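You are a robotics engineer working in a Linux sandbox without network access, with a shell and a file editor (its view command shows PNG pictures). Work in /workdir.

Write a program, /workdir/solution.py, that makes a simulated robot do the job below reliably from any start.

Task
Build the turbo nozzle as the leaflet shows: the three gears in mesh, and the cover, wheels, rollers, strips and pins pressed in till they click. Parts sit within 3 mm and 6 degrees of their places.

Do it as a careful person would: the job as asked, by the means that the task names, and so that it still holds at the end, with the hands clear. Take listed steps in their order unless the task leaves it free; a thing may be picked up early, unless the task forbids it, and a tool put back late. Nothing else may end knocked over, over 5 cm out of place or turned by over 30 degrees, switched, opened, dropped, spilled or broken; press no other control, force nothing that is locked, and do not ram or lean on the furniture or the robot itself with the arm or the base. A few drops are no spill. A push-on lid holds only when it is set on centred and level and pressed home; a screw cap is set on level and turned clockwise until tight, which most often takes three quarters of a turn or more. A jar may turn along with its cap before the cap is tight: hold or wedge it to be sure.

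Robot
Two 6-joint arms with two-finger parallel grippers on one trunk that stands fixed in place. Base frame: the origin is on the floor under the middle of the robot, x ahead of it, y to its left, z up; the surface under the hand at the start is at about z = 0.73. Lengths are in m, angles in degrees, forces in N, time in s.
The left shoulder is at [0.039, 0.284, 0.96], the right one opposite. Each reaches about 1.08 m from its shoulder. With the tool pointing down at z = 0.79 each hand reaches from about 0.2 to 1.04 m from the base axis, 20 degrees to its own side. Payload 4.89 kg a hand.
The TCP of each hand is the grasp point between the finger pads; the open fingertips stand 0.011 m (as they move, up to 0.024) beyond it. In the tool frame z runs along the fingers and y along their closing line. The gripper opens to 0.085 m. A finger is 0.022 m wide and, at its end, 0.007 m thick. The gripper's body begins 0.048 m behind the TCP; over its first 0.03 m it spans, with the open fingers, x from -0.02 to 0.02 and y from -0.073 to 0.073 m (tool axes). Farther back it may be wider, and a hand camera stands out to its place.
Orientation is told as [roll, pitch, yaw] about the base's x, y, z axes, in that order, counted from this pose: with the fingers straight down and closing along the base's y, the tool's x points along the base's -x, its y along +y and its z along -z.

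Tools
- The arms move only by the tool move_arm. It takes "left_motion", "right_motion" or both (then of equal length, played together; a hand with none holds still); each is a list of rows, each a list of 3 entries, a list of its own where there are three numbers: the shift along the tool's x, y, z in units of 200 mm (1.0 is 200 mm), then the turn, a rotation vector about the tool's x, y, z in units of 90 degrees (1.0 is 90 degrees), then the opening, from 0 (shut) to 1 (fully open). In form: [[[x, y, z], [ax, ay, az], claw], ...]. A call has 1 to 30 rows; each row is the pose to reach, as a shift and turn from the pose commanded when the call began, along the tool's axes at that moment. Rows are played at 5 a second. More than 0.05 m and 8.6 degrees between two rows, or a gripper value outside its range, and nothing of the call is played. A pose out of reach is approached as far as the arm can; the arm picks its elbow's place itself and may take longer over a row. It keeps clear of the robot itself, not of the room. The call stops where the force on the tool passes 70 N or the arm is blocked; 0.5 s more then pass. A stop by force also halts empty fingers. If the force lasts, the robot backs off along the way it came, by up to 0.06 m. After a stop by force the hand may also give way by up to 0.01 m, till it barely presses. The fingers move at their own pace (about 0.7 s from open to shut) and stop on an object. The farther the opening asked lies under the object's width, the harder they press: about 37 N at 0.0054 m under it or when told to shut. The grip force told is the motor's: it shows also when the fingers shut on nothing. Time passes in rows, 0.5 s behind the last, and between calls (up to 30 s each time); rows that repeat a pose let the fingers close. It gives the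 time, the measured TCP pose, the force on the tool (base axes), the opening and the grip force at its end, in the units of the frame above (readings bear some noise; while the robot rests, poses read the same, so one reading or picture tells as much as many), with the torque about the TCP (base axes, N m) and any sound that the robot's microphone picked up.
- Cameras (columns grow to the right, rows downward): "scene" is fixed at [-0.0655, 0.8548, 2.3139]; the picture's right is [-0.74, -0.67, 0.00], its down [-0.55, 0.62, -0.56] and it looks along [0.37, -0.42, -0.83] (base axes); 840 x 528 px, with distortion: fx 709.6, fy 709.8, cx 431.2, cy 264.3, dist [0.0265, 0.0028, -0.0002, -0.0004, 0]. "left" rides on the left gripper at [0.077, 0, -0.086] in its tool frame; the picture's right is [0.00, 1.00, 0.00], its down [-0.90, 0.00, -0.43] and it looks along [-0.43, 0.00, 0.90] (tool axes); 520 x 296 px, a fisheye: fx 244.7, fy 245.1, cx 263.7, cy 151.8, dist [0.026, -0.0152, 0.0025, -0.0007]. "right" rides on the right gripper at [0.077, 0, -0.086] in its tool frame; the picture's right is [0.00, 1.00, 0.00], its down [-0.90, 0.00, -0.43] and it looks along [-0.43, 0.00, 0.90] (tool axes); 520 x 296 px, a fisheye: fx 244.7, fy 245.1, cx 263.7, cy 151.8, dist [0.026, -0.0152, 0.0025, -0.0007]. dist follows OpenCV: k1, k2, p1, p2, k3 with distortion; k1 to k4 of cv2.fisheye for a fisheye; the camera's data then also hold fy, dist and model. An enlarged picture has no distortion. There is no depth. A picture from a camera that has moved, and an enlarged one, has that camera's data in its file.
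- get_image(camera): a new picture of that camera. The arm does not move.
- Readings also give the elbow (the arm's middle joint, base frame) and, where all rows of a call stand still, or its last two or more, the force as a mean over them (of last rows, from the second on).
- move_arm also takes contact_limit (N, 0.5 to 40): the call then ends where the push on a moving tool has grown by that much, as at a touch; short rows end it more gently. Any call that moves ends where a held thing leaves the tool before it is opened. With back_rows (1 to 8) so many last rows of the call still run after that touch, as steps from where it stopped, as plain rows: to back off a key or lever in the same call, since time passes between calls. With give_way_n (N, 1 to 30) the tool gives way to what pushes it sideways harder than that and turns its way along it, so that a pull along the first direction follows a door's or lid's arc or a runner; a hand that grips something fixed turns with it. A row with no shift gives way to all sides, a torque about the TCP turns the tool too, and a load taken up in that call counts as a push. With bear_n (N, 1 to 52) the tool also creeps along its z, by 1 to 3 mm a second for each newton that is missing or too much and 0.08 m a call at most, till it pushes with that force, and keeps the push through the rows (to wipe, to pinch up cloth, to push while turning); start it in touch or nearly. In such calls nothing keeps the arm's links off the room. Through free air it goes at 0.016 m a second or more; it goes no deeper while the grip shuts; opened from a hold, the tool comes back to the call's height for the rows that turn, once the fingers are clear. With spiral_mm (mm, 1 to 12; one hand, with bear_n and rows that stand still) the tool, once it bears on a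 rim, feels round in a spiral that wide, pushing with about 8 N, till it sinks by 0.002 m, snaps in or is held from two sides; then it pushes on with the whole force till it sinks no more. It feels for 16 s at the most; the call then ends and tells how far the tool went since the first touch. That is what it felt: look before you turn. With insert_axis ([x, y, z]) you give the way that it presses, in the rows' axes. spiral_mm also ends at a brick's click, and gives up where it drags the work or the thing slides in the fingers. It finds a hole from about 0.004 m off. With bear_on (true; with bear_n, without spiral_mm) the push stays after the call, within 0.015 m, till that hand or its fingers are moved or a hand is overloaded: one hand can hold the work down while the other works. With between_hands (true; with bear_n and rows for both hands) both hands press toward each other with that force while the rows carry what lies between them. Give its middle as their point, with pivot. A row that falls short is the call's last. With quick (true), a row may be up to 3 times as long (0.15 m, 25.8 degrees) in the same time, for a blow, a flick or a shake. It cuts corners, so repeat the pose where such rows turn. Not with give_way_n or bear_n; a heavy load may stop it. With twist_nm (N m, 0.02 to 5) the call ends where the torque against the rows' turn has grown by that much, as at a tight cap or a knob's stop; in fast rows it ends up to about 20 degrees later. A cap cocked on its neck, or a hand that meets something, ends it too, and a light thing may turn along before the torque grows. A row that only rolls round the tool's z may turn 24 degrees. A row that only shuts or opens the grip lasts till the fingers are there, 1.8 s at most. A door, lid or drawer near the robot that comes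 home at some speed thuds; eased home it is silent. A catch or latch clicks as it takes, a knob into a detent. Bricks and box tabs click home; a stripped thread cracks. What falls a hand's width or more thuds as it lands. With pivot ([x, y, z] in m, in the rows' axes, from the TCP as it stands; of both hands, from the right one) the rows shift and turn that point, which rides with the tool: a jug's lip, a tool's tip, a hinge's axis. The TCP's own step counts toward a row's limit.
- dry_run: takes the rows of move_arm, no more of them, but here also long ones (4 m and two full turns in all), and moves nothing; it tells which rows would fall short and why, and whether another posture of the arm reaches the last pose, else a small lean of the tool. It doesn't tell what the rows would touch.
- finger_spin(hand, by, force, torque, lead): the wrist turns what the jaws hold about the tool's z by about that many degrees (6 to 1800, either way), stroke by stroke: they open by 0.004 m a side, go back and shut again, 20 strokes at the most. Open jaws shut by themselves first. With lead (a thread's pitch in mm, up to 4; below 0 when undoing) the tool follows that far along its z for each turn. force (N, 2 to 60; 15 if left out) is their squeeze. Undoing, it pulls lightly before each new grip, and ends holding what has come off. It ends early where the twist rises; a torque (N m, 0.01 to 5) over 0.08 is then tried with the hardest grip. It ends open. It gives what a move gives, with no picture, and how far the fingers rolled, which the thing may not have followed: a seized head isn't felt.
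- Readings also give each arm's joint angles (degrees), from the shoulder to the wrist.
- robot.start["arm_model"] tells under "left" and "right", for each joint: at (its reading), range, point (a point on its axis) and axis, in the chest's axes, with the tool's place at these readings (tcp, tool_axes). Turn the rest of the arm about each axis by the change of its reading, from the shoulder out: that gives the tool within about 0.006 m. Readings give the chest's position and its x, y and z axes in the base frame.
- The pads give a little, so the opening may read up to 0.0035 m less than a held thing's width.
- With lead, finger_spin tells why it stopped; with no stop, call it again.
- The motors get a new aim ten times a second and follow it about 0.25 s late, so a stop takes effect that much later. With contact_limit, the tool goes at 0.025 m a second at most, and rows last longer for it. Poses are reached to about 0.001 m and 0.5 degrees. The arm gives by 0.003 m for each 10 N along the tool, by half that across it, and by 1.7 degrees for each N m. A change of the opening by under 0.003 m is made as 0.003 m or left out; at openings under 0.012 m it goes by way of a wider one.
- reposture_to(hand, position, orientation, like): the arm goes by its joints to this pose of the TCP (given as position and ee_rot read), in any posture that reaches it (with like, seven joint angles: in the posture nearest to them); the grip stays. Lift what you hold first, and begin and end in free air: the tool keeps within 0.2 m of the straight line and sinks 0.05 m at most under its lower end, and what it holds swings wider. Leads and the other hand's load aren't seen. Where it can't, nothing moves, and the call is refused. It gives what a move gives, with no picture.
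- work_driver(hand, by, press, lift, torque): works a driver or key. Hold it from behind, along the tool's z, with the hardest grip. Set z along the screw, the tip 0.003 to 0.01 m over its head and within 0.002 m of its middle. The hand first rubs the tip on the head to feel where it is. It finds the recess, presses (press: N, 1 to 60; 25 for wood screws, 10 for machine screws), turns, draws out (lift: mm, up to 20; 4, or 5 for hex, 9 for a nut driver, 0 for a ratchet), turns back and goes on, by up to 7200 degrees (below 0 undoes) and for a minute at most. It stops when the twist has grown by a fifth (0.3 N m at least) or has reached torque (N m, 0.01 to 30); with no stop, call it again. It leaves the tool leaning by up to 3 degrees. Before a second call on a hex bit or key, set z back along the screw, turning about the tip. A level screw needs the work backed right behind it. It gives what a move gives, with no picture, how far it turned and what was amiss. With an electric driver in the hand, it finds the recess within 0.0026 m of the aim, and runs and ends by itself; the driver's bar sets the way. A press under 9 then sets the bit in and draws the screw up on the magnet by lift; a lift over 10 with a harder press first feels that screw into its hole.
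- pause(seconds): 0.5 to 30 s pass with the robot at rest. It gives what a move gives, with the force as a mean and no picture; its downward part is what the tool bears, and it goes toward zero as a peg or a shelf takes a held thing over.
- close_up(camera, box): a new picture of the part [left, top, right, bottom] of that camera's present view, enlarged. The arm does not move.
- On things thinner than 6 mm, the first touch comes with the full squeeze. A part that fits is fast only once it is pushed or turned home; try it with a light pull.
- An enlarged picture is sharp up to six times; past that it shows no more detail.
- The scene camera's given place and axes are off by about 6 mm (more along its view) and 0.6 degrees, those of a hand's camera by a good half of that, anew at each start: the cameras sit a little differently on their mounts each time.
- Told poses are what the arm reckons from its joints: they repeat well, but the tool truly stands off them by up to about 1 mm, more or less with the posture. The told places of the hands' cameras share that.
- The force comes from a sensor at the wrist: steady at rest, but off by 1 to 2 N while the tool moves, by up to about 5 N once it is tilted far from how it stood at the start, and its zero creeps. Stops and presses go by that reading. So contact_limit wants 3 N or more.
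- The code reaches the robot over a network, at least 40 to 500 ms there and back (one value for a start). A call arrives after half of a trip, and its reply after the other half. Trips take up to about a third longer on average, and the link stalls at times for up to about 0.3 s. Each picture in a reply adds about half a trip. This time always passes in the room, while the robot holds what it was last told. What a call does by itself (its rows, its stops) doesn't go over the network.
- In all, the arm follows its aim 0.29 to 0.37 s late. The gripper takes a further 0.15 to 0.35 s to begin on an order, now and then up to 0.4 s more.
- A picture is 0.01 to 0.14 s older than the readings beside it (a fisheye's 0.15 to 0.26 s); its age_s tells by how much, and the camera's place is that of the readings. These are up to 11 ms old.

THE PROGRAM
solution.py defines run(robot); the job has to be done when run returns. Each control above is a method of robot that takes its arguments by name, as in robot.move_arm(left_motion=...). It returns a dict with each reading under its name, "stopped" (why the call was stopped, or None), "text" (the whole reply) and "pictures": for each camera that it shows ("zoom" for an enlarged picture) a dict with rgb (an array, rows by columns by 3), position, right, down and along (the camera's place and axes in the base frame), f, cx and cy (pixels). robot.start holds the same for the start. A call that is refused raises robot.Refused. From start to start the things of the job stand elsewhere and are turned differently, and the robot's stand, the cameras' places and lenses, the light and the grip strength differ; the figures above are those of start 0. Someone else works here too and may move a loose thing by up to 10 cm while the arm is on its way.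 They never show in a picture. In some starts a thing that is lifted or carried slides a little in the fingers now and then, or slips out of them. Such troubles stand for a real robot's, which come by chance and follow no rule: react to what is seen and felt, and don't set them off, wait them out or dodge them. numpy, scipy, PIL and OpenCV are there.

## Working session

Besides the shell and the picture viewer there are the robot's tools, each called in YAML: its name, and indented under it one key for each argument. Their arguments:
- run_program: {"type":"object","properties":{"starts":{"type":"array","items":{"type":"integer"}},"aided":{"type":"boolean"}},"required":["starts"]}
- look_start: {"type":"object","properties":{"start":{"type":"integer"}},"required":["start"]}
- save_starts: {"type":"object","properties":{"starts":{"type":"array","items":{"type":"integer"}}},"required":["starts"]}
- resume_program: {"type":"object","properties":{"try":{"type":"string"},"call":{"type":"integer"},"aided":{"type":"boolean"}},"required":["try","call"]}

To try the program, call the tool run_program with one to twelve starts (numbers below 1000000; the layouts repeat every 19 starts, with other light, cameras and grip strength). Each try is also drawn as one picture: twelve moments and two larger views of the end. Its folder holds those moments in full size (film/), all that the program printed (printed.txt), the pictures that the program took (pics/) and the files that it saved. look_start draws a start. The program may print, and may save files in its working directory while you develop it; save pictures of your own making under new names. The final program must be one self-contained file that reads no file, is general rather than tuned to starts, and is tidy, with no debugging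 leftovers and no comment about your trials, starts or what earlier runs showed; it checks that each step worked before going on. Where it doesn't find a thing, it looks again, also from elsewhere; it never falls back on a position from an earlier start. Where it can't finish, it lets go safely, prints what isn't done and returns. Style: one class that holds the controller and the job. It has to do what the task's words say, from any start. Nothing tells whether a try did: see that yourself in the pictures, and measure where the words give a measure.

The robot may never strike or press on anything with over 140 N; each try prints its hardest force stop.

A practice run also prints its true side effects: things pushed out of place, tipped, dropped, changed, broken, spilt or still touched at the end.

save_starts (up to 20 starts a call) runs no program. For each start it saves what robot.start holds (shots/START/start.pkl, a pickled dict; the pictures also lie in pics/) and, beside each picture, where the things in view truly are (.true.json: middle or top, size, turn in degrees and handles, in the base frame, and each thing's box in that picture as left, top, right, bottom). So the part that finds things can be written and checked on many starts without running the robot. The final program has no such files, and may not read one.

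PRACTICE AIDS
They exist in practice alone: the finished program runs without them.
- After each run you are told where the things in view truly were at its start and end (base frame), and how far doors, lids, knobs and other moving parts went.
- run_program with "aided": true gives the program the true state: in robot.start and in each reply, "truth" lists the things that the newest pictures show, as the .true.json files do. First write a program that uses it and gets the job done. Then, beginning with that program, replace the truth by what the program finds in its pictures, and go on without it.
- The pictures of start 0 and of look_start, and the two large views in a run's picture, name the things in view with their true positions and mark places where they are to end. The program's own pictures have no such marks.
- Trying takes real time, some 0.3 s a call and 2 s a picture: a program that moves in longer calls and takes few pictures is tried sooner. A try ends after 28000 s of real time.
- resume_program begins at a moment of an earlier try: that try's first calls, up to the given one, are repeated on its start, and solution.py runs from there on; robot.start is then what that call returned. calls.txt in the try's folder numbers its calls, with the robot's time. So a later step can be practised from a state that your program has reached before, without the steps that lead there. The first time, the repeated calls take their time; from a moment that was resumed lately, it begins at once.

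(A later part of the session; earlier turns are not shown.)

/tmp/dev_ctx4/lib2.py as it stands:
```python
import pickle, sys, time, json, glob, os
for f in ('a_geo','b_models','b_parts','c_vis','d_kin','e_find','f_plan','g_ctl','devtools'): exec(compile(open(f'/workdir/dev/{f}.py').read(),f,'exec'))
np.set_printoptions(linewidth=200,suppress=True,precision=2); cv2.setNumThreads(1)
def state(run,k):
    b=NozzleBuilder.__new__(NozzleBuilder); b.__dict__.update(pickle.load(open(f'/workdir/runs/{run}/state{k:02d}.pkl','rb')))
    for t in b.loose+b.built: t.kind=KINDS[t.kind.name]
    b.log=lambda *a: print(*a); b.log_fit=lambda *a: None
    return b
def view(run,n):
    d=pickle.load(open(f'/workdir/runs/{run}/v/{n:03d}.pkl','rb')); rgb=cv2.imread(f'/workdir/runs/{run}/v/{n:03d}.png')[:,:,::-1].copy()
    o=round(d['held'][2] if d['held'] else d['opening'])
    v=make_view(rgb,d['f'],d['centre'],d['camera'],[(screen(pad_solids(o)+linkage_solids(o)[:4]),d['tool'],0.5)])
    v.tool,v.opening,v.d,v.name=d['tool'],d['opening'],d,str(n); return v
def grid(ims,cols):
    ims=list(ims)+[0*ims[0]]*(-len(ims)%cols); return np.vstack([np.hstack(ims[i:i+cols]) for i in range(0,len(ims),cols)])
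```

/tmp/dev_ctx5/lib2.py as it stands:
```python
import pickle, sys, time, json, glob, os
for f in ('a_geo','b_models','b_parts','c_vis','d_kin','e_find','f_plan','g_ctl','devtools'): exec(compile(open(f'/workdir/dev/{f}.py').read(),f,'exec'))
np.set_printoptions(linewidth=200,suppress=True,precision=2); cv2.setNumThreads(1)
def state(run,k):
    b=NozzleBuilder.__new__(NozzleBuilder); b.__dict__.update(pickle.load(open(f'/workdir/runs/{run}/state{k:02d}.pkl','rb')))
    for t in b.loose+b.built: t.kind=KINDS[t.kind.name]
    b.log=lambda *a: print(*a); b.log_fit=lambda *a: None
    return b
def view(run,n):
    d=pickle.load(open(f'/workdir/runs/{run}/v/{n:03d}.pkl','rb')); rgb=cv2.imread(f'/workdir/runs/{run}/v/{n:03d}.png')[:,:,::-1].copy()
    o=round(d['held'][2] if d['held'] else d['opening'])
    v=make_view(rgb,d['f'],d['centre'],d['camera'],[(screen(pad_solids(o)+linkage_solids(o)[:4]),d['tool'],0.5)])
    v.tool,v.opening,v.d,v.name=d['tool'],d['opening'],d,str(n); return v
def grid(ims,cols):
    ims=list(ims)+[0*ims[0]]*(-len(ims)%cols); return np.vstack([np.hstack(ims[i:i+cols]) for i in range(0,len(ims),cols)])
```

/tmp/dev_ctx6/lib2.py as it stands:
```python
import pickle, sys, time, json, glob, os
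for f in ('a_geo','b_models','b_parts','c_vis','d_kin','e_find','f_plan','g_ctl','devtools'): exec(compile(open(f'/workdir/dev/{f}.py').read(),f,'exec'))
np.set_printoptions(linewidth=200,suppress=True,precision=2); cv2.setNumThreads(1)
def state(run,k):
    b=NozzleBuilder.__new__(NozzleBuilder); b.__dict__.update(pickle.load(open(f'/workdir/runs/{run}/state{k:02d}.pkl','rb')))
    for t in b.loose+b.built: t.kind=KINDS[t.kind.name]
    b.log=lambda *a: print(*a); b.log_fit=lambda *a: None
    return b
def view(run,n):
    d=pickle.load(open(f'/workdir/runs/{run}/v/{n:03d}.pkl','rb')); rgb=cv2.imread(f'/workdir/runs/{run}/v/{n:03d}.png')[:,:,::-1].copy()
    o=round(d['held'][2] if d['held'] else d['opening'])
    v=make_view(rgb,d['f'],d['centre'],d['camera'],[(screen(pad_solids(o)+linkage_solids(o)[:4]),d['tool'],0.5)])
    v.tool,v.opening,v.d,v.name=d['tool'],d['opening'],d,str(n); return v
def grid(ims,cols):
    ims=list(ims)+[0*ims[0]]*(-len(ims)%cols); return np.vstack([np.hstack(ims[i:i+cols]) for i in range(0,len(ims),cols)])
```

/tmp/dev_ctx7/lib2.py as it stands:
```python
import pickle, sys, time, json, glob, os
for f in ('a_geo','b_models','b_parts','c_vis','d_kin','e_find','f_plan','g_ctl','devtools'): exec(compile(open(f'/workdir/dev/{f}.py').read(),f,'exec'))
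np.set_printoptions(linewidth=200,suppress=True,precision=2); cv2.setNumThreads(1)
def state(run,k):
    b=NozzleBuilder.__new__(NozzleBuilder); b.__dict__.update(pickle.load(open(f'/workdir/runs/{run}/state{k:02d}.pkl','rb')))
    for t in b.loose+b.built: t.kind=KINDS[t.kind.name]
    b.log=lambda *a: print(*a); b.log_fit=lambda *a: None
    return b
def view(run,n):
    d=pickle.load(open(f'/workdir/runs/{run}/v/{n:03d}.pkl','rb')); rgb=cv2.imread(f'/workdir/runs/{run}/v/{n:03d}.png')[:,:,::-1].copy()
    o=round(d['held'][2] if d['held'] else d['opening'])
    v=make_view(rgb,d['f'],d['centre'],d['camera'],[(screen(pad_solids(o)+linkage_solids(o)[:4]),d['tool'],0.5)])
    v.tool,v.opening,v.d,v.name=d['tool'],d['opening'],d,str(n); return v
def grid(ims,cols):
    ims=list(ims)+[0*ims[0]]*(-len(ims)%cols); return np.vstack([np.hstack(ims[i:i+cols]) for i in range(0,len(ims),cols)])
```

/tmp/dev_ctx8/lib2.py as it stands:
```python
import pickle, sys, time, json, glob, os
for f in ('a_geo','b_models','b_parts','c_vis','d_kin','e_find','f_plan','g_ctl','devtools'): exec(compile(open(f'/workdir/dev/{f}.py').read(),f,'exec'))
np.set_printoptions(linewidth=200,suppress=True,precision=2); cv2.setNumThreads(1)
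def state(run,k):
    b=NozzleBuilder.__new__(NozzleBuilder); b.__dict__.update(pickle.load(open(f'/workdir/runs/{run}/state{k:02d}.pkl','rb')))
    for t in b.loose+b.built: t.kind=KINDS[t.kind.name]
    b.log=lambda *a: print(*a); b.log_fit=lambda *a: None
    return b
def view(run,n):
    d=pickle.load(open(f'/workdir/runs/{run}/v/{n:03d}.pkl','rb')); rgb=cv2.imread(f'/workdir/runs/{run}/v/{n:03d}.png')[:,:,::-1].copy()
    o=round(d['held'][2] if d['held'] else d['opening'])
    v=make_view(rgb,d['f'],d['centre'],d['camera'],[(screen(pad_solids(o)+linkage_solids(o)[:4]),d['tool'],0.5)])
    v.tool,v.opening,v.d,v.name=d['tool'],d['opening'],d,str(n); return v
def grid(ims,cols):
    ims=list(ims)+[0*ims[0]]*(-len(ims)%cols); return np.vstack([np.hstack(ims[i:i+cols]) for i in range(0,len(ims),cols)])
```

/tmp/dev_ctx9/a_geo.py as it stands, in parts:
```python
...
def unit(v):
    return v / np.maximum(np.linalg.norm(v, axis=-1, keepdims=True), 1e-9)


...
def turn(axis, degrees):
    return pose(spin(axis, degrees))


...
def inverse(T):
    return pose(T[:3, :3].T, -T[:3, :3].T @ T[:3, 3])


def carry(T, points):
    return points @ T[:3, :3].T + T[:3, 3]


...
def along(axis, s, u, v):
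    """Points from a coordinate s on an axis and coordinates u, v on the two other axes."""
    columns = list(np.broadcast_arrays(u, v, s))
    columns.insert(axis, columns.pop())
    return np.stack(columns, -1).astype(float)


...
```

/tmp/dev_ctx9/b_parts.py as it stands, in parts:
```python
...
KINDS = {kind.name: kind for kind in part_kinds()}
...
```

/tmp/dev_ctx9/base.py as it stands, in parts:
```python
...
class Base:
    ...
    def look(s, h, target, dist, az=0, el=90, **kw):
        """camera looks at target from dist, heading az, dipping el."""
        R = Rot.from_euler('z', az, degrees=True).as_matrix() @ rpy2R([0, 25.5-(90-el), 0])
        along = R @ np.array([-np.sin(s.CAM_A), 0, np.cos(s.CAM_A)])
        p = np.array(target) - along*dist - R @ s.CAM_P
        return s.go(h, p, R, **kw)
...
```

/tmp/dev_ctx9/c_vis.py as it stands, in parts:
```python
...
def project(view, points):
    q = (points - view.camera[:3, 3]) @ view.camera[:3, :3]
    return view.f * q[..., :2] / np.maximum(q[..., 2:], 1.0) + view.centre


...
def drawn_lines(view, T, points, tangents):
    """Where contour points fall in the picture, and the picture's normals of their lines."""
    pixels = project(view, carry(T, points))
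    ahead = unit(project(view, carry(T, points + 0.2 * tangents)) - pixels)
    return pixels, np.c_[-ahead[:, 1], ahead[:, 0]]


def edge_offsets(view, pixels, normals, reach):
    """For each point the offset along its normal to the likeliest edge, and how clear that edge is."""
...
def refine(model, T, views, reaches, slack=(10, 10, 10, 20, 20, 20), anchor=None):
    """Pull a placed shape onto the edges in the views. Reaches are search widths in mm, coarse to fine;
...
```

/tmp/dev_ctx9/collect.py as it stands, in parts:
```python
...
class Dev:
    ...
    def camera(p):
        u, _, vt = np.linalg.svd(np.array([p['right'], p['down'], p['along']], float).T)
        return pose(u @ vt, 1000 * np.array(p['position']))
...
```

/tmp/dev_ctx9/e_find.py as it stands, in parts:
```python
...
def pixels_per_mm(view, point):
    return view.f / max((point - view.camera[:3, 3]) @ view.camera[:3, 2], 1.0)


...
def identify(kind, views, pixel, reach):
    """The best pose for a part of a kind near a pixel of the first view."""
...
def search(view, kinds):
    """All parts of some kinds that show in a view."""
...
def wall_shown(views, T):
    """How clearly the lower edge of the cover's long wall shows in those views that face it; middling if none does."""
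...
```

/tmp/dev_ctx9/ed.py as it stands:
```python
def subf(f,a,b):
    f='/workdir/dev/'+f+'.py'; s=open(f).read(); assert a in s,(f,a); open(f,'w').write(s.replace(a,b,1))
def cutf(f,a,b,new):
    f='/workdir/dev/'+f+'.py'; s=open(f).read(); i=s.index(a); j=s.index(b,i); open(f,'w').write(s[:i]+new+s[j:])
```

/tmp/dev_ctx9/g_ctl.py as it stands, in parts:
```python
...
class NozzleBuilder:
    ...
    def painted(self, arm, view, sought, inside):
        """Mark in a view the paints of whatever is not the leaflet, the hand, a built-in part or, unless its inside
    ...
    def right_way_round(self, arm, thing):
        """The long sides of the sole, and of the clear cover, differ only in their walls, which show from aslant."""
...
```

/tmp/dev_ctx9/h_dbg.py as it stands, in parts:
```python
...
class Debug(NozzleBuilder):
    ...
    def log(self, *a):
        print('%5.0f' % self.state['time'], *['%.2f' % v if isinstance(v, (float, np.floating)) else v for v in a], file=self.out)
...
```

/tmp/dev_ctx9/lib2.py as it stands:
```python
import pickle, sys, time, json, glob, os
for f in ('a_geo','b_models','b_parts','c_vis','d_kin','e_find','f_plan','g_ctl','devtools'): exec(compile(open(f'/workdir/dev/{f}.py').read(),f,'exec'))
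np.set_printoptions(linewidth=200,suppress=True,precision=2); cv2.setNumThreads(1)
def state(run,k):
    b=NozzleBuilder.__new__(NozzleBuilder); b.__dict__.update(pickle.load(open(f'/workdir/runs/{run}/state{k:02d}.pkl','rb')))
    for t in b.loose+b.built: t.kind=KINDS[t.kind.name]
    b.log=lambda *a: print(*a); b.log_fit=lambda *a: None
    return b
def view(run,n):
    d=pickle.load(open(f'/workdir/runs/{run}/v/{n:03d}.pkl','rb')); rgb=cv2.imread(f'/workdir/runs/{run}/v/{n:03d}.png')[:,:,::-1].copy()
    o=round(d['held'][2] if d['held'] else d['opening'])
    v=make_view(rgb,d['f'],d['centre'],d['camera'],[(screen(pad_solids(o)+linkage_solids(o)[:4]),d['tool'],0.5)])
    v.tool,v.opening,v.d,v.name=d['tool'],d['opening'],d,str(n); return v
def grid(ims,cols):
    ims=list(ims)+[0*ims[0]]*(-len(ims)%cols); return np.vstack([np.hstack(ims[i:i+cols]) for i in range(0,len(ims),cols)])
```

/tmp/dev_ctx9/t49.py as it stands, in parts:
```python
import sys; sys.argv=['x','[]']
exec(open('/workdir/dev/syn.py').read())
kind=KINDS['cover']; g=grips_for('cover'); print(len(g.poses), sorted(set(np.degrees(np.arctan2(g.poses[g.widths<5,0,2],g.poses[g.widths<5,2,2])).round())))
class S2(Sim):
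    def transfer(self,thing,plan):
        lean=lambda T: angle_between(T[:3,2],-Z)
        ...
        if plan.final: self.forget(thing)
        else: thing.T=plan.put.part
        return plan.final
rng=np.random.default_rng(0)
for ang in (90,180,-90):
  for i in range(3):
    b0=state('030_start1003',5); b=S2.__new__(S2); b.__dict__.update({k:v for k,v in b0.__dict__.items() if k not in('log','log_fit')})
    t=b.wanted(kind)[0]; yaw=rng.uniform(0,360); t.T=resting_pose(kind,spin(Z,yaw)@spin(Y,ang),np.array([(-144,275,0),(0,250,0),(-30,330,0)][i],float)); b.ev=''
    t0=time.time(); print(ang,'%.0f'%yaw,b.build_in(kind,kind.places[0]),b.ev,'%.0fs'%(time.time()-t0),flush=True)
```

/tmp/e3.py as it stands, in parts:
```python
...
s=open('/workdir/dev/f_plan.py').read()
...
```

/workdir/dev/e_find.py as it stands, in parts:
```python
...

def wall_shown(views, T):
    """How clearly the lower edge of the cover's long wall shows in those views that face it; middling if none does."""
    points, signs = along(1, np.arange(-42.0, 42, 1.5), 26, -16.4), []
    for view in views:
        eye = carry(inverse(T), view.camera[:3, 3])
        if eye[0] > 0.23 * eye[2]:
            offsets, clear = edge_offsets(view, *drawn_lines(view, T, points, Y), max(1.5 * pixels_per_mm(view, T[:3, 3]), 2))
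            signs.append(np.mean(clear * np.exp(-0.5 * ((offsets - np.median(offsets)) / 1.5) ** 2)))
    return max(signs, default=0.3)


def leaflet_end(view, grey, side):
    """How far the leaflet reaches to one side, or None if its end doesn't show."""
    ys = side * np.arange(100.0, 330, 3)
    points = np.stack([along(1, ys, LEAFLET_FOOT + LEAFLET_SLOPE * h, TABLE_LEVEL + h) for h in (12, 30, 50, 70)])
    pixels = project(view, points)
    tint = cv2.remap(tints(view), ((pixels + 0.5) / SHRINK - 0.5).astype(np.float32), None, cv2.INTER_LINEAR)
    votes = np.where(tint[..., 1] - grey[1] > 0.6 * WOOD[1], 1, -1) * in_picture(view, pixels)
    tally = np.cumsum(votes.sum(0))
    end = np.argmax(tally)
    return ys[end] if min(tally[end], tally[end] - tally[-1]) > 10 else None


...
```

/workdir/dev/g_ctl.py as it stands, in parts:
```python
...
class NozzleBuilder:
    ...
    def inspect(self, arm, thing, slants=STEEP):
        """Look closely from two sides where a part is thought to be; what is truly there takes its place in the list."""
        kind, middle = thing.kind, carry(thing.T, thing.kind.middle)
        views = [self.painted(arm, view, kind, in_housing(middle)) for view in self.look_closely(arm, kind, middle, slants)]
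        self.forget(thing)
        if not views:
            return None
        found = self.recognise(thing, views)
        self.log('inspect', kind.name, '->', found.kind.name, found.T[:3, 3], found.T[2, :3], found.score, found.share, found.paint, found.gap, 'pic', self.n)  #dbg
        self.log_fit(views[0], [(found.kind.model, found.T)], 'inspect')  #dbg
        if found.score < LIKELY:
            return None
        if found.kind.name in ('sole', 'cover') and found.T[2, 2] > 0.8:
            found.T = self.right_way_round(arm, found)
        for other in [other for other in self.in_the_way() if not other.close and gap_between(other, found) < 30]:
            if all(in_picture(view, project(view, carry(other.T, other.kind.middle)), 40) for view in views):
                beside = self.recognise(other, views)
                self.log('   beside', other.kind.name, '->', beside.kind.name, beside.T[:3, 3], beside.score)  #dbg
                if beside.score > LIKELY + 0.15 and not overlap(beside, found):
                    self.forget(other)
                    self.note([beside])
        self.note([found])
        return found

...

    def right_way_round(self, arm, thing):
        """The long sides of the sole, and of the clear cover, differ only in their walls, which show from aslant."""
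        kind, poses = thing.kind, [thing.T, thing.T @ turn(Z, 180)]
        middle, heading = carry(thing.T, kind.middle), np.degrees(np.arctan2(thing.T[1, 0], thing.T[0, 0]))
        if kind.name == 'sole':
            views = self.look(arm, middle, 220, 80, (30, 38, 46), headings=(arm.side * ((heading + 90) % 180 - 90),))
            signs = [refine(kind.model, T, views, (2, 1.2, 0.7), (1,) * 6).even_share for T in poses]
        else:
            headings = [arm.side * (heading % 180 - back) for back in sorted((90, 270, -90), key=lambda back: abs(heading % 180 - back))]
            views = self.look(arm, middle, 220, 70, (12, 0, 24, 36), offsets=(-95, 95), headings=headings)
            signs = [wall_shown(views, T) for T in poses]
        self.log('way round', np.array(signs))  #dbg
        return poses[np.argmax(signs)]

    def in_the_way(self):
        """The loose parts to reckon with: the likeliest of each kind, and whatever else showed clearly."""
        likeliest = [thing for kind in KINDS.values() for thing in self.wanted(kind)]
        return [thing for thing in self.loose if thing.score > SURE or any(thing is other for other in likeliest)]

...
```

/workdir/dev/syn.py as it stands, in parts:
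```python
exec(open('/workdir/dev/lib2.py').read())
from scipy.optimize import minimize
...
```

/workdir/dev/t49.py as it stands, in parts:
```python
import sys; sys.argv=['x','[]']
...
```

View /workdir/pics/m.png

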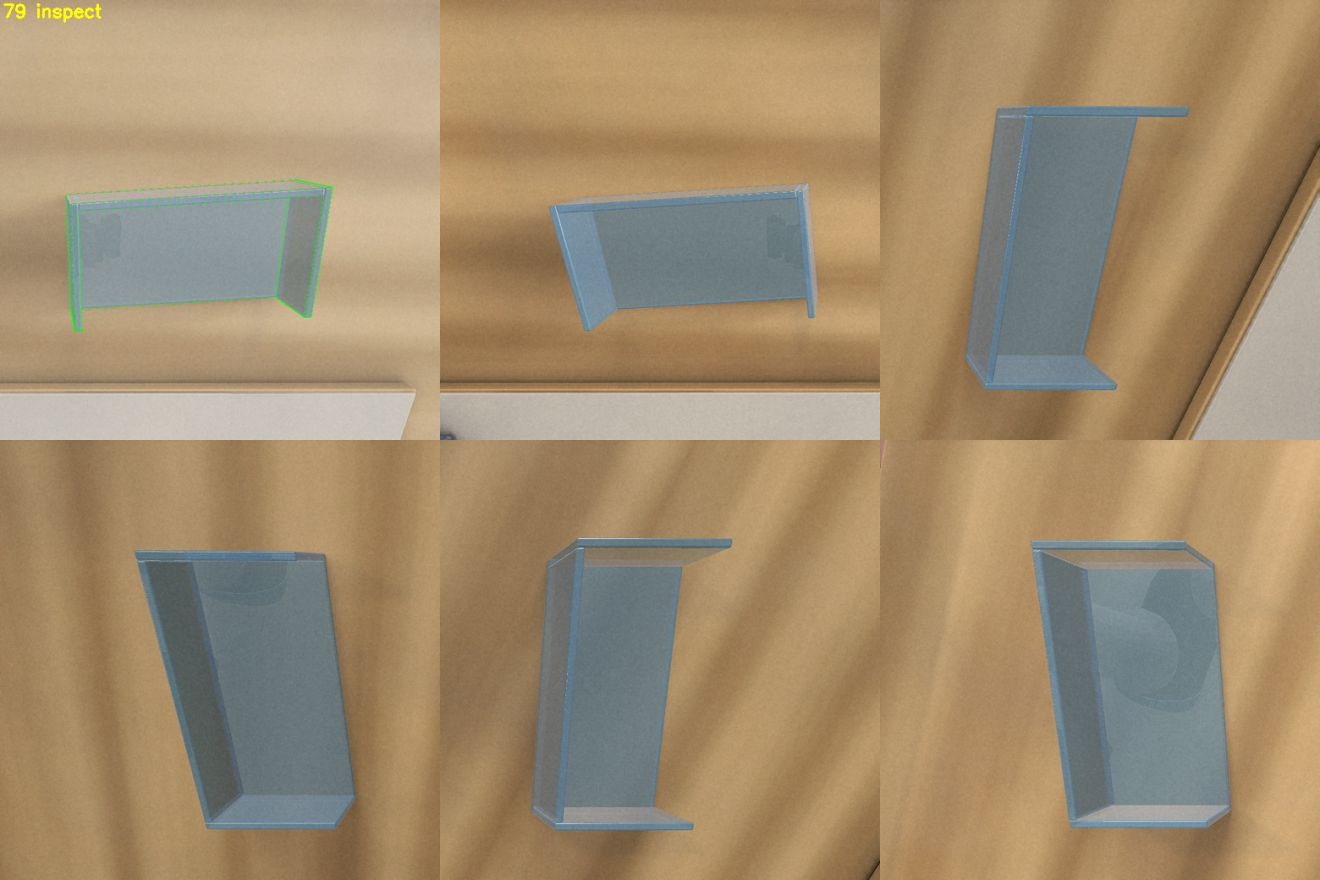

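```bash
cd /workdir; cat > dev/t50.py <<'EOF'
exec(open('/workdir/dev/lib2.py').read())
kind=KINDS['cover']
def open_edge(views, T, lim=0.2):
    points, signs = along(1, np.arange(-42.0, 42, 1.5), -26, -16.4), []
    for view in views:
        eye = unit((carry(inverse(T), view.camera[:3, 3]) - points[0])[[0, 2]])
        if eye.min() < 0 and np.abs(eye).min() > lim:
            offsets, clear = edge_offsets(view, *drawn_lines(view, T, points, Y), max(1.5 * pixels_per_mm(view, T[:3, 3]), 2))
            signs.append(np.mean(clear * np.exp(-0.5 * ((offsets - np.median(offsets)) / 1.5) ** 2)))
    return signs
out=[]
for f in sorted(glob.glob('/workdir/runs/0[23][0789]_*/log.txt'))[int(sys.argv[1])::2]:
    run=f.split('/')[-2]; L=open(f).read().split('\n')
    if run[:3] not in('027','028','029','030'): continue
    for i,l in enumerate(L):
        m=re.search(r'inspect cover -> cover \[(.*?)\].*pic (\d+)',l)
        if m and i+1<len(L) and 'way round' in L[i+1]:
            n=int(m.group(2)); p=np.array(m.group(1).split(),float)
            try: vs=[view(run,k) for k in (n-1,n,n+1,n+2)]
            except Exception as e: continue
            b=state(run,0); b.built=[]
            arm=Record(grey=vs[0].d['grey'])
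            for v in vs[:2]: b.painted(arm,v,kind,False)
            t=identify(kind,vs[:2],project(vs[0],p),20)
            poses=[t.T@F for F in (np.eye(4),turn(Z,180),turn(X,180),turn(Y,180))]
            print(run,n,t.T[2,:3].round(1),'%.2f'%t.score,[np.round(open_edge(vs[2:],T,0.11),2).tolist() for T in poses],[np.round(open_edge(vs[:2],T,0.11),2).tolist() for T in poses],flush=True)
            out.append((run,n,t.T))
pickle.dump(out,open('/tmp/cov%s.pkl'%sys.argv[1],'wb'))
EOF
export OMP_NUM_THREADS=1 OPENBLAS_NUM_THREADS=1; (python3 dev/t50.py 0 > /tmp/o0 2>&1 & python3 dev/t50.py 1 > /tmp/o1 2>&1; wait); cat /tmp/o0 /tmp/o1 | sort
```

```text
027_start101 55 [ 0.1 -0.1  1. ] 1.24 [[0.01], [0.89], [0.88, 0.85], [0.89, 0.82]] [[], [0.88], [0.84], [0.92, 0.64]]
027_start102 57 [0.2 0.1 1. ] 1.22 [[0.06], [0.83], [0.72, 0.94], [0.75, 0.88]] [[], [0.79], [0.91], [0.77, 0.9]]
027_start103 52 [-0. -0.  1.] 1.24 [[0.28], [0.9], [0.91, 0.89], [0.72, 0.89]] [[], [], [0.93, 0.93], []]
027_start123 52 [ 0.1 -0.1  1. ] 1.25 [[0.01], [0.92], [0.88, 0.85], [0.88, 0.94]] [[], [0.92], [0.88], [0.71, 0.92]]
027_start129 58 [0. 0. 1.] 1.15 [[0.47], [0.86], [0.89, 0.93], [0.91, 0.46]] [[0.37], [], [0.86], [0.92, 0.92]]
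027_start129 64 [-0.  0.  1.] 1.23 [[0.21], [0.71], [0.65, 0.82], [0.91, 0.7]] [[0.22], [], [0.93], [0.93, 0.93]]
027_start132 52 [0.3 0.  1. ] 1.30 [[], [0.87], [0.91], [0.33, 0.91]] [[], [], [0.87, 0.88], []]
027_start144 57 [-0.   0.1  1. ] 1.29 [[0.0], [0.88], [0.92, 0.88], [0.85, 0.9]] [[], [0.89], [0.93, 0.93], [0.88]]
027_start151 58 [0.3 0.  1. ] 1.29 [[], [0.59], [0.39], [0.82, 0.91]] [[], [], [0.92, 0.94], []]
027_start165 55 [0.2 0.1 1. ] 1.20 [[0.02], [0.91], [0.85, 0.84], [0.82, 0.68]] [[], [0.91, 0.91], [0.84, 0.85], [0.68, 0.5]]
027_start173 52 [0. 0. 1.] 1.13 [[0.04], [0.66], [0.64, 0.78], [0.64, 0.89]] [[0.03], [], [0.88], [0.88, 0.88]]
027_start176 52 [ 0.1 -0.1  1. ] 1.25 [[0.07], [0.81], [0.83, 0.86], [0.86, 0.62]] [[], [], [0.86], [0.88]]
027_start176 59 [ 0.1 -0.2  1. ] 1.18 [[0.18], [0.77], [0.74, 0.85], [0.84, 0.41]] [[0.12], [], [0.88, 0.81], [0.87, 0.83]]
027_start61 52 [-0. -0.  1.] 1.18 [[0.03], [0.94], [0.9, 0.91], [0.66, 0.46]] [[], [0.91], [0.92], [0.83, 0.82]]
027_start61 59 [-0.  0.  1.] 1.24 [[0.0], [0.93], [0.79, 0.87], [0.92, 0.49]] [[], [0.91], [0.89, 0.93], [0.9, 0.79]]
028_start112 59 [0. 0. 1.] 1.23 [[0.05], [0.82], [0.87, 0.83], [0.93, 0.6]] [[0.08], [0.73], [0.84, 0.9], [0.93, 0.8]]
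028_start112 64 [-0. -0.  1.] 1.05 [[0.03], [0.8], [0.8, 0.63], [0.82, 0.22]] [[0.02], [], [0.72, 0.78], [0.88]]
028_start122 52 [-0. -0.  1.] 1.28 [[0.01], [0.92], [0.88, 0.89], [0.77, 0.9]] [[], [], [0.9, 0.9], []]
028_start124 54 [-0. -0.  1.] 1.25 [[0.02], [0.87], [0.82, 0.84], [0.84, 0.79]] [[], [0.84], [0.83, 0.84], [0.77]]
028_start136 57 [0. 0. 1.] 1.17 [[0.17], [0.63], [0.33, 0.87], [0.62, 0.84]] [[0.16], [], [0.91], [0.86, 0.86]]
028_start138 52 [ 0.1 -0.1  1. ] 1.28 [[0.17], [0.86], [0.88, 0.83], [0.87, 0.79]] [[], [], [0.9], [0.92]]
028_start147 52 [ 0.  -0.1  1. ] 1.24 [[0.04], [0.92], [0.84, 0.9], [0.78, 0.94]] [[], [0.91], [0.92], [0.72, 0.9]]
028_start148 52 [-0.  0.  1.] 1.22 [[0.44], [0.86], [0.7, 0.94], [0.95, 0.76]] [[0.39], [], [0.89], [0.95, 0.94]]
028_start152 58 [0.1 0.1 1. ] 1.24 [[0.02], [0.93], [0.94, 0.9], [0.6, 0.9]] [[], [0.9], [0.94], [0.67, 0.91]]
028_start156 52 [ 0. -0.  1.] 1.09 [[0.01], [0.73], [0.76, 0.79], [0.54, 0.85]] [[], [0.6], [0.77], [0.81, 0.78]]
028_start173 55 [0. 0. 1.] 1.13 [[0.06], [0.73], [0.77, 0.9], [0.65, 0.89]] [[0.03], [], [0.89], [0.89, 0.88]]
028_start177 52 [ 0.1 -0.1  1. ] 1.23 [[0.03], [0.85], [0.83, 0.81], [0.88, 0.82]] [[], [0.84], [0.79], [0.87, 0.88]]
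028_start187 54 [-0. -0.  1.] 1.08 [[0.64], [0.03], [0.28, 0.73], [0.67, 0.55]] [[], [0.02], [0.75, 0.74], [0.76]]
029_start104 61 [ 0.1 -0.1  1. ] 1.29 [[0.02], [0.92], [0.88, 0.9], [0.75, 0.93]] [[], [0.92], [0.91], [0.96, 0.92]]
029_start106 57 [-0.   0.1  1. ] 1.27 [[0.15], [0.86], [0.92, 0.84], [0.84, 0.89]] [[], [0.84], [0.93, 0.91], [0.88]]
029_start108 73 [0.2 0.1 1. ] 1.07 [[0.04], [0.7], [0.82, 0.42], [0.87, 0.47]] [[], [0.79, 0.86], [0.76, 0.84], [0.72, 0.47]]
029_start110 52 [-0.  0.  1.] 1.22 [[0.41], [0.82], [0.91, 0.92], [0.93, 0.61]] [[0.35], [], [0.91], [0.91, 0.91]]
029_start113 61 [0.3 0.  1. ] 1.21 [[], [0.8], [0.89], [0.42, 0.71]] [[], [], [0.85, 0.86], []]
029_start115 52 [-0.  -0.2  1. ] 1.18 [[0.03], [0.87], [0.83, 0.88], [0.55, 0.64]] [[], [0.86], [0.87], [0.66, 0.58]]
029_start117 24 [0. 0. 1.] 1.13 [[0.13], [0.67], [0.72, 0.83], [0.55, 0.79]] [[0.12], [], [0.88], [0.81, 0.78]]
029_start117 66 [0. 0. 1.] 1.19 [[0.74], [0.01], [0.66, 0.86], [0.87, 0.61]] [[], [], [], [0.86, 0.86]]
029_start119 66 [ 0.1 -0.1  1. ] 1.25 [[0.09], [0.81], [0.84, 0.74], [0.86, 0.38]] [[], [], [0.84], [0.87]]
029_start121 60 [0.2 0.1 1. ] 1.19 [[0.04], [0.86], [0.86, 0.92], [0.72, 0.81]] [[], [0.7], [0.89], [0.7, 0.82]]
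029_start126 79 [-0. -0.  1.] 1.19 [[0.82], [0.57], [0.72, 0.85], [0.92, 0.88]] [[0.7], [0.56], [0.86, 0.84], [0.91, 0.88]]
029_start147 61 [ 0.1 -0.1  1. ] 1.25 [[0.03], [0.91], [0.85, 0.92], [0.93, 0.7]] [[], [0.9], [0.92], [0.76, 0.92]]
029_start156 52 [ 0. -0.  1.] 1.07 [[0.02], [0.69], [0.81, 0.8], [0.68, 0.84]] [[], [0.62], [0.79], [0.84, 0.77]]
030_start1000 68 [-0.  0.  1.] 1.18 [[0.54], [0.78], [0.89, 0.84], [0.53, 0.81]] [[0.52], [0.74], [0.9, 0.83], [0.86, 0.83]]
030_start1001 52 [0.2 0.1 1. ] 1.17 [[0.05], [0.91], [0.74, 0.8], [0.52, 0.66]] [[], [0.91, 0.89], [0.9, 0.89], [0.85, 0.65]]
030_start1002 52 [ 0.1 -0.1  1. ] 1.24 [[0.01], [0.9], [0.86, 0.84], [0.88, 0.69]] [[], [0.91], [0.9], [0.89, 0.7]]
030_start1003 73 [-0.  0.  1.] 1.14 [[0.32], [0.7], [0.74, 0.74], [0.86, 0.56]] [[0.24], [], [0.82], [0.88, 0.88]]
030_start1003 83 [0. 0. 1.] 1.04 [[0.81], [0.79], [0.71, 0.83], [0.07, 0.01]] [[0.8], [], [0.84], [0.17, 0.24]]
030_start1003 97 [0. 0. 1.] 1.05 [[0.78], [0.82], [0.72, 0.83], [0.05, 0.04]] [[0.82], [], [0.8], [0.09, 0.09]]
030_start1004 52 [0. 0. 1.] 1.18 [[0.05], [0.74], [0.84, 0.85], [0.3, 0.81]] [[0.01], [], [0.86], [0.84, 0.83]]
030_start1005 52 [-0. -0.  1.] 1.25 [[0.09], [0.89], [0.91, 0.95], [0.86, 0.75]] [[0.09], [0.93], [0.91, 0.95], [0.84, 0.87]]
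030_start1006 52 [0.3 0.  1. ] 1.28 [[], [0.82], [0.89], [0.41, 0.84]] [[], [], [0.87, 0.88], []]
030_start1007 54 [0.1 0.1 1. ] 1.28 [[0.01], [0.92], [0.9, 0.89], [0.58, 0.9]] [[], [0.9], [0.92], [0.6, 0.92]]
030_start1008 52 [-0.  -0.2  1. ] 1.21 [[0.06], [0.88], [0.8, 0.88], [0.79, 0.62]] [[], [0.85], [0.86], [0.67, 0.58]]
030_start1009 52 [0. 0. 1.] 1.21 [[0.03], [0.76], [0.82, 0.81], [0.54, 0.84]] [[0.03], [], [0.86], [0.85, 0.81]]
030_start1010 24 [0. 0. 1.] 1.16 [[0.15], [0.73], [0.73, 0.87], [0.38, 0.84]] [[0.16], [], [0.9], [0.86, 0.86]]
030_start1010 72 [-0.  0.  1.] 1.22 [[0.82], [0.03], [0.76, 0.81], [0.72, 0.86]] [[], [], [0.88], [0.9, 0.9]]
030_start1011 52 [ 0. -0.  1.] 1.24 [[0.0], [0.9], [0.84, 0.88], [0.7, 0.95]] [[], [0.85], [0.9], [0.94, 0.91]]
```

```bash
cd /workdir; cat > /tmp/e1.py <<'EOF'
exec(open('/workdir/dev/ed.py').read())
cutf('e_find','def wall_shown(views, T):','def leaflet_end','''def edge_at_opening(views, T):
    """How clearly an edge shows where the cover, in a pose, is open and has none; middling if no view tells."""
    points, signs = along(1, np.arange(-42.0, 42, 1.5), -26, -16.4), []
    for view in views:
        eye = unit((carry(inverse(T), view.camera[:3, 3]) - points[0])[::2])
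        if eye.min() < 0 and np.abs(eye).min() > 0.11:
            offsets, clear = edge_offsets(view, *drawn_lines(view, T, points, Y), max(1.5 * pixels_per_mm(view, T[:3, 3]), 2))
            signs.append(np.mean(clear * np.exp(-0.5 * ((offsets - np.median(offsets)) / 1.5) ** 2)))
    return np.mean(signs or [0.45])


''')
subf('g_ctl','''        if found.kind.name in ('sole', 'cover') and found.T[2, 2] > 0.8:
            found.T = self.right_way_round(arm, found)''','''        if found.kind.name in ('sole', 'cover'):
            found.T = self.right_way_round(arm, found, views)''')
cutf('g_ctl','    def right_way_round(self','    def in_the_way','''    def right_way_round(self, arm, thing, seen):
        """The long sides of the sole, and of the clear cover, differ only in their walls, which show from aslant."""
        kind, poses = thing.kind, [thing.T, thing.T @ turn(Z, 180)]
        middle, heading = carry(thing.T, kind.middle), np.degrees(np.arctan2(thing.T[1, 1], thing.T[0, 1])) % 180
        if kind.name == 'sole':
            views = self.look(arm, middle, 220, 80, (30, 38, 46), headings=(arm.side * (heading - 90),))
            signs = [refine(kind.model, T, views, (2, 1.2, 0.7), (1,) * 6).even_share for T in poses]
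        else:
            poses += [T @ turn(X, 180) for T in poses]
            headings = [arm.side * way for way in sorted(heading - np.array([0, 180, 360, -180]), key=abs)[:3]]
            views = self.look(arm, middle, 220, 70, (12, 0, 24, 36), offsets=(-95, 95), headings=headings)
            signs = [0.05 * T[2, 2] - edge_at_opening(seen + views, T) for T in poses]
        self.log('way round', np.array(signs))  #dbg
        return poses[np.argmax(signs)]

''')
EOF
python3 /tmp/e1.py; cat dev/ed.py; sed -i 's/t=b.wanted(kind)\[0\]; yaw/t=Record(kind=kind,T=None,score=1.2,close=True); b.loose=[o for o in b.loose if o.kind is not kind]+[t]; yaw/' dev/t49.py; export OMP_NUM_THREADS=1 OPENBLAS_NUM_THREADS=1; timeout 560 python3 dev/t49.py
```

```text
def subf(f,a,b):
    f='/workdir/dev/'+f+'.py'; s=open(f).read(); assert a in s,(f,a); open(f,'w').write(s.replace(a,b,1))
def cutf(f,a,b,new):
    f='/workdir/dev/'+f+'.py'; s=open(f).read(); i=s.index(a); j=s.index(b,i); open(f,'w').write(s[:i]+new+s[j:])
9318 [np.float64(-68.0), np.float64(-60.0), np.float64(-53.0), np.float64(-45.0), np.float64(-38.0), np.float64(-30.0), np.float64(-23.0), np.float64(-15.0), np.float64(-7.0), np.float64(-0.0), np.float64(7.0), np.float64(15.0), np.float64(22.0), np.float64(30.0), np.float64(38.0), np.float64(45.0), np.float64(52.0), np.float64(60.0), np.float64(68.0), np.float64(75.0), np.float64(82.0), np.float64(90.0), np.float64(97.0), np.float64(105.0), np.float64(113.0), np.float64(120.0), np.float64(128.0), np.float64(135.0)]
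90 229 True r [v c8 w3 37>52 tip[-21. -49.  -6.] to[-10. 270.] up[0. 0. 1.]] [F c1 w52 15>15 tip[ 0.  1. 13.] to[55.  0.] up[0. 0. 1.]] 1s
90 97 True  [v c8 w3 37>52 tip[-21. -49.  -6.] to[  0. 340.] up[0. 0. 1.]] [F c1 w52 15>15 tip[ 0.  1. 13.] to[55.  0.] up[0. 0. 1.]] 0s
90 15 True  [v c9 w3 37>52 tip[-21.  49.  -6.] to[-140.  330.] up[0. 0. 1.]] [F c1 w52 15>15 tip[ 0.  1. 13.] to[55.  0.] up[0. 0. 1.]] 1s
180 6 True  [v c29 w3 52>38 tip[-10. -49.  -6.] to[-140.  -60.] up[-1.  0.  0.]] [v c8 w3 37>53 tip[-21. -49.  -6.] to[-140.   40.] up[0. 0. 1.]] [F c1 w52 15>15 tip[ 0. -1. 13.] to[55.  0.] up[0. 0. 1.]] 3s
180 293 True  [v c29 w3 52>38 tip[-10. -49.  -6.] to[-190.  -90.] up[-1.  0.  0.]] [v c8 w3 37>52 tip[-21.  49.  -6.] to[-190.   10.] up[0. 0. 1.]] [F c1 w52 15>15 tip[ 0. -1. 13.] to[55.  0.] up[0. 0. 1.]] 3s
180 329 True  [v c29 w3 52>38 tip[-10. -49.  -6.] to[-140.  -60.] up[-1.  0.  0.]] [v c8 w3 37>53 tip[-21. -49.  -6.] to[-140.   40.] up[0. 0. 1.]] [F c1 w52 15>15 tip[ 0. -1. 13.] to[55.  0.] up[0. 0. 1.]] 2s
-90 218 True r [v c42 w3 45>45 tip[-12. -49.  -5.] to[-140.   40.] up[-0.  0. -1.]] [v c30 w3 37>52 tip[-15.  49. -12.] to[-140.  180.] up[-1.  0.  0.]] [v c8 w3 37>53 tip[-21.  49.  -6.] to[-10. 230.] up[0. 0. 1.]] [F c1 w52 15>15 tip[ 0.  1. 13.] to[55.  0.] up[0. 0. 1.]] 5s
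-90 263 True r [v c42 w3 52>38 tip[ -7. -49. -12.] to[  0. 340.] up[-0.  0. -1.]] [v c29 w3 52>38 tip[-10.  49.  -6.] to[-140.  -60.] up[-1.  0.  0.]] [v c8 w3 37>53 tip[-21. -49.  -6.] to[-140.   40.] up[0. 0. 1.]] [F c1 w52 15>15 tip[ 0. -1. 13.] to[55.  0.] up[0. 0. 1.]] 5s
-90 196 True r [v c42 w3 45>45 tip[ -7.  49. -10.] to[-140.  330.] up[-0.  0. -1.]]r [v c37 w3 0>0 tip[-11. -49. -10.] to[-140.   40.] up[-0.  0. -1.]] [v c30 w3 37>52 tip[-15.  49. -12.] to[-140.  180.] up[-1.  0.  0.]] [v c8 w3 37>53 tip[-21.  49.  -6.] to[-10. 230.] up[0. 0. 1.]] [F c1 w52 15>15 tip[ 0.  1. 13.] to[55.  0.] up[0. 0. 1.]] 17s
```

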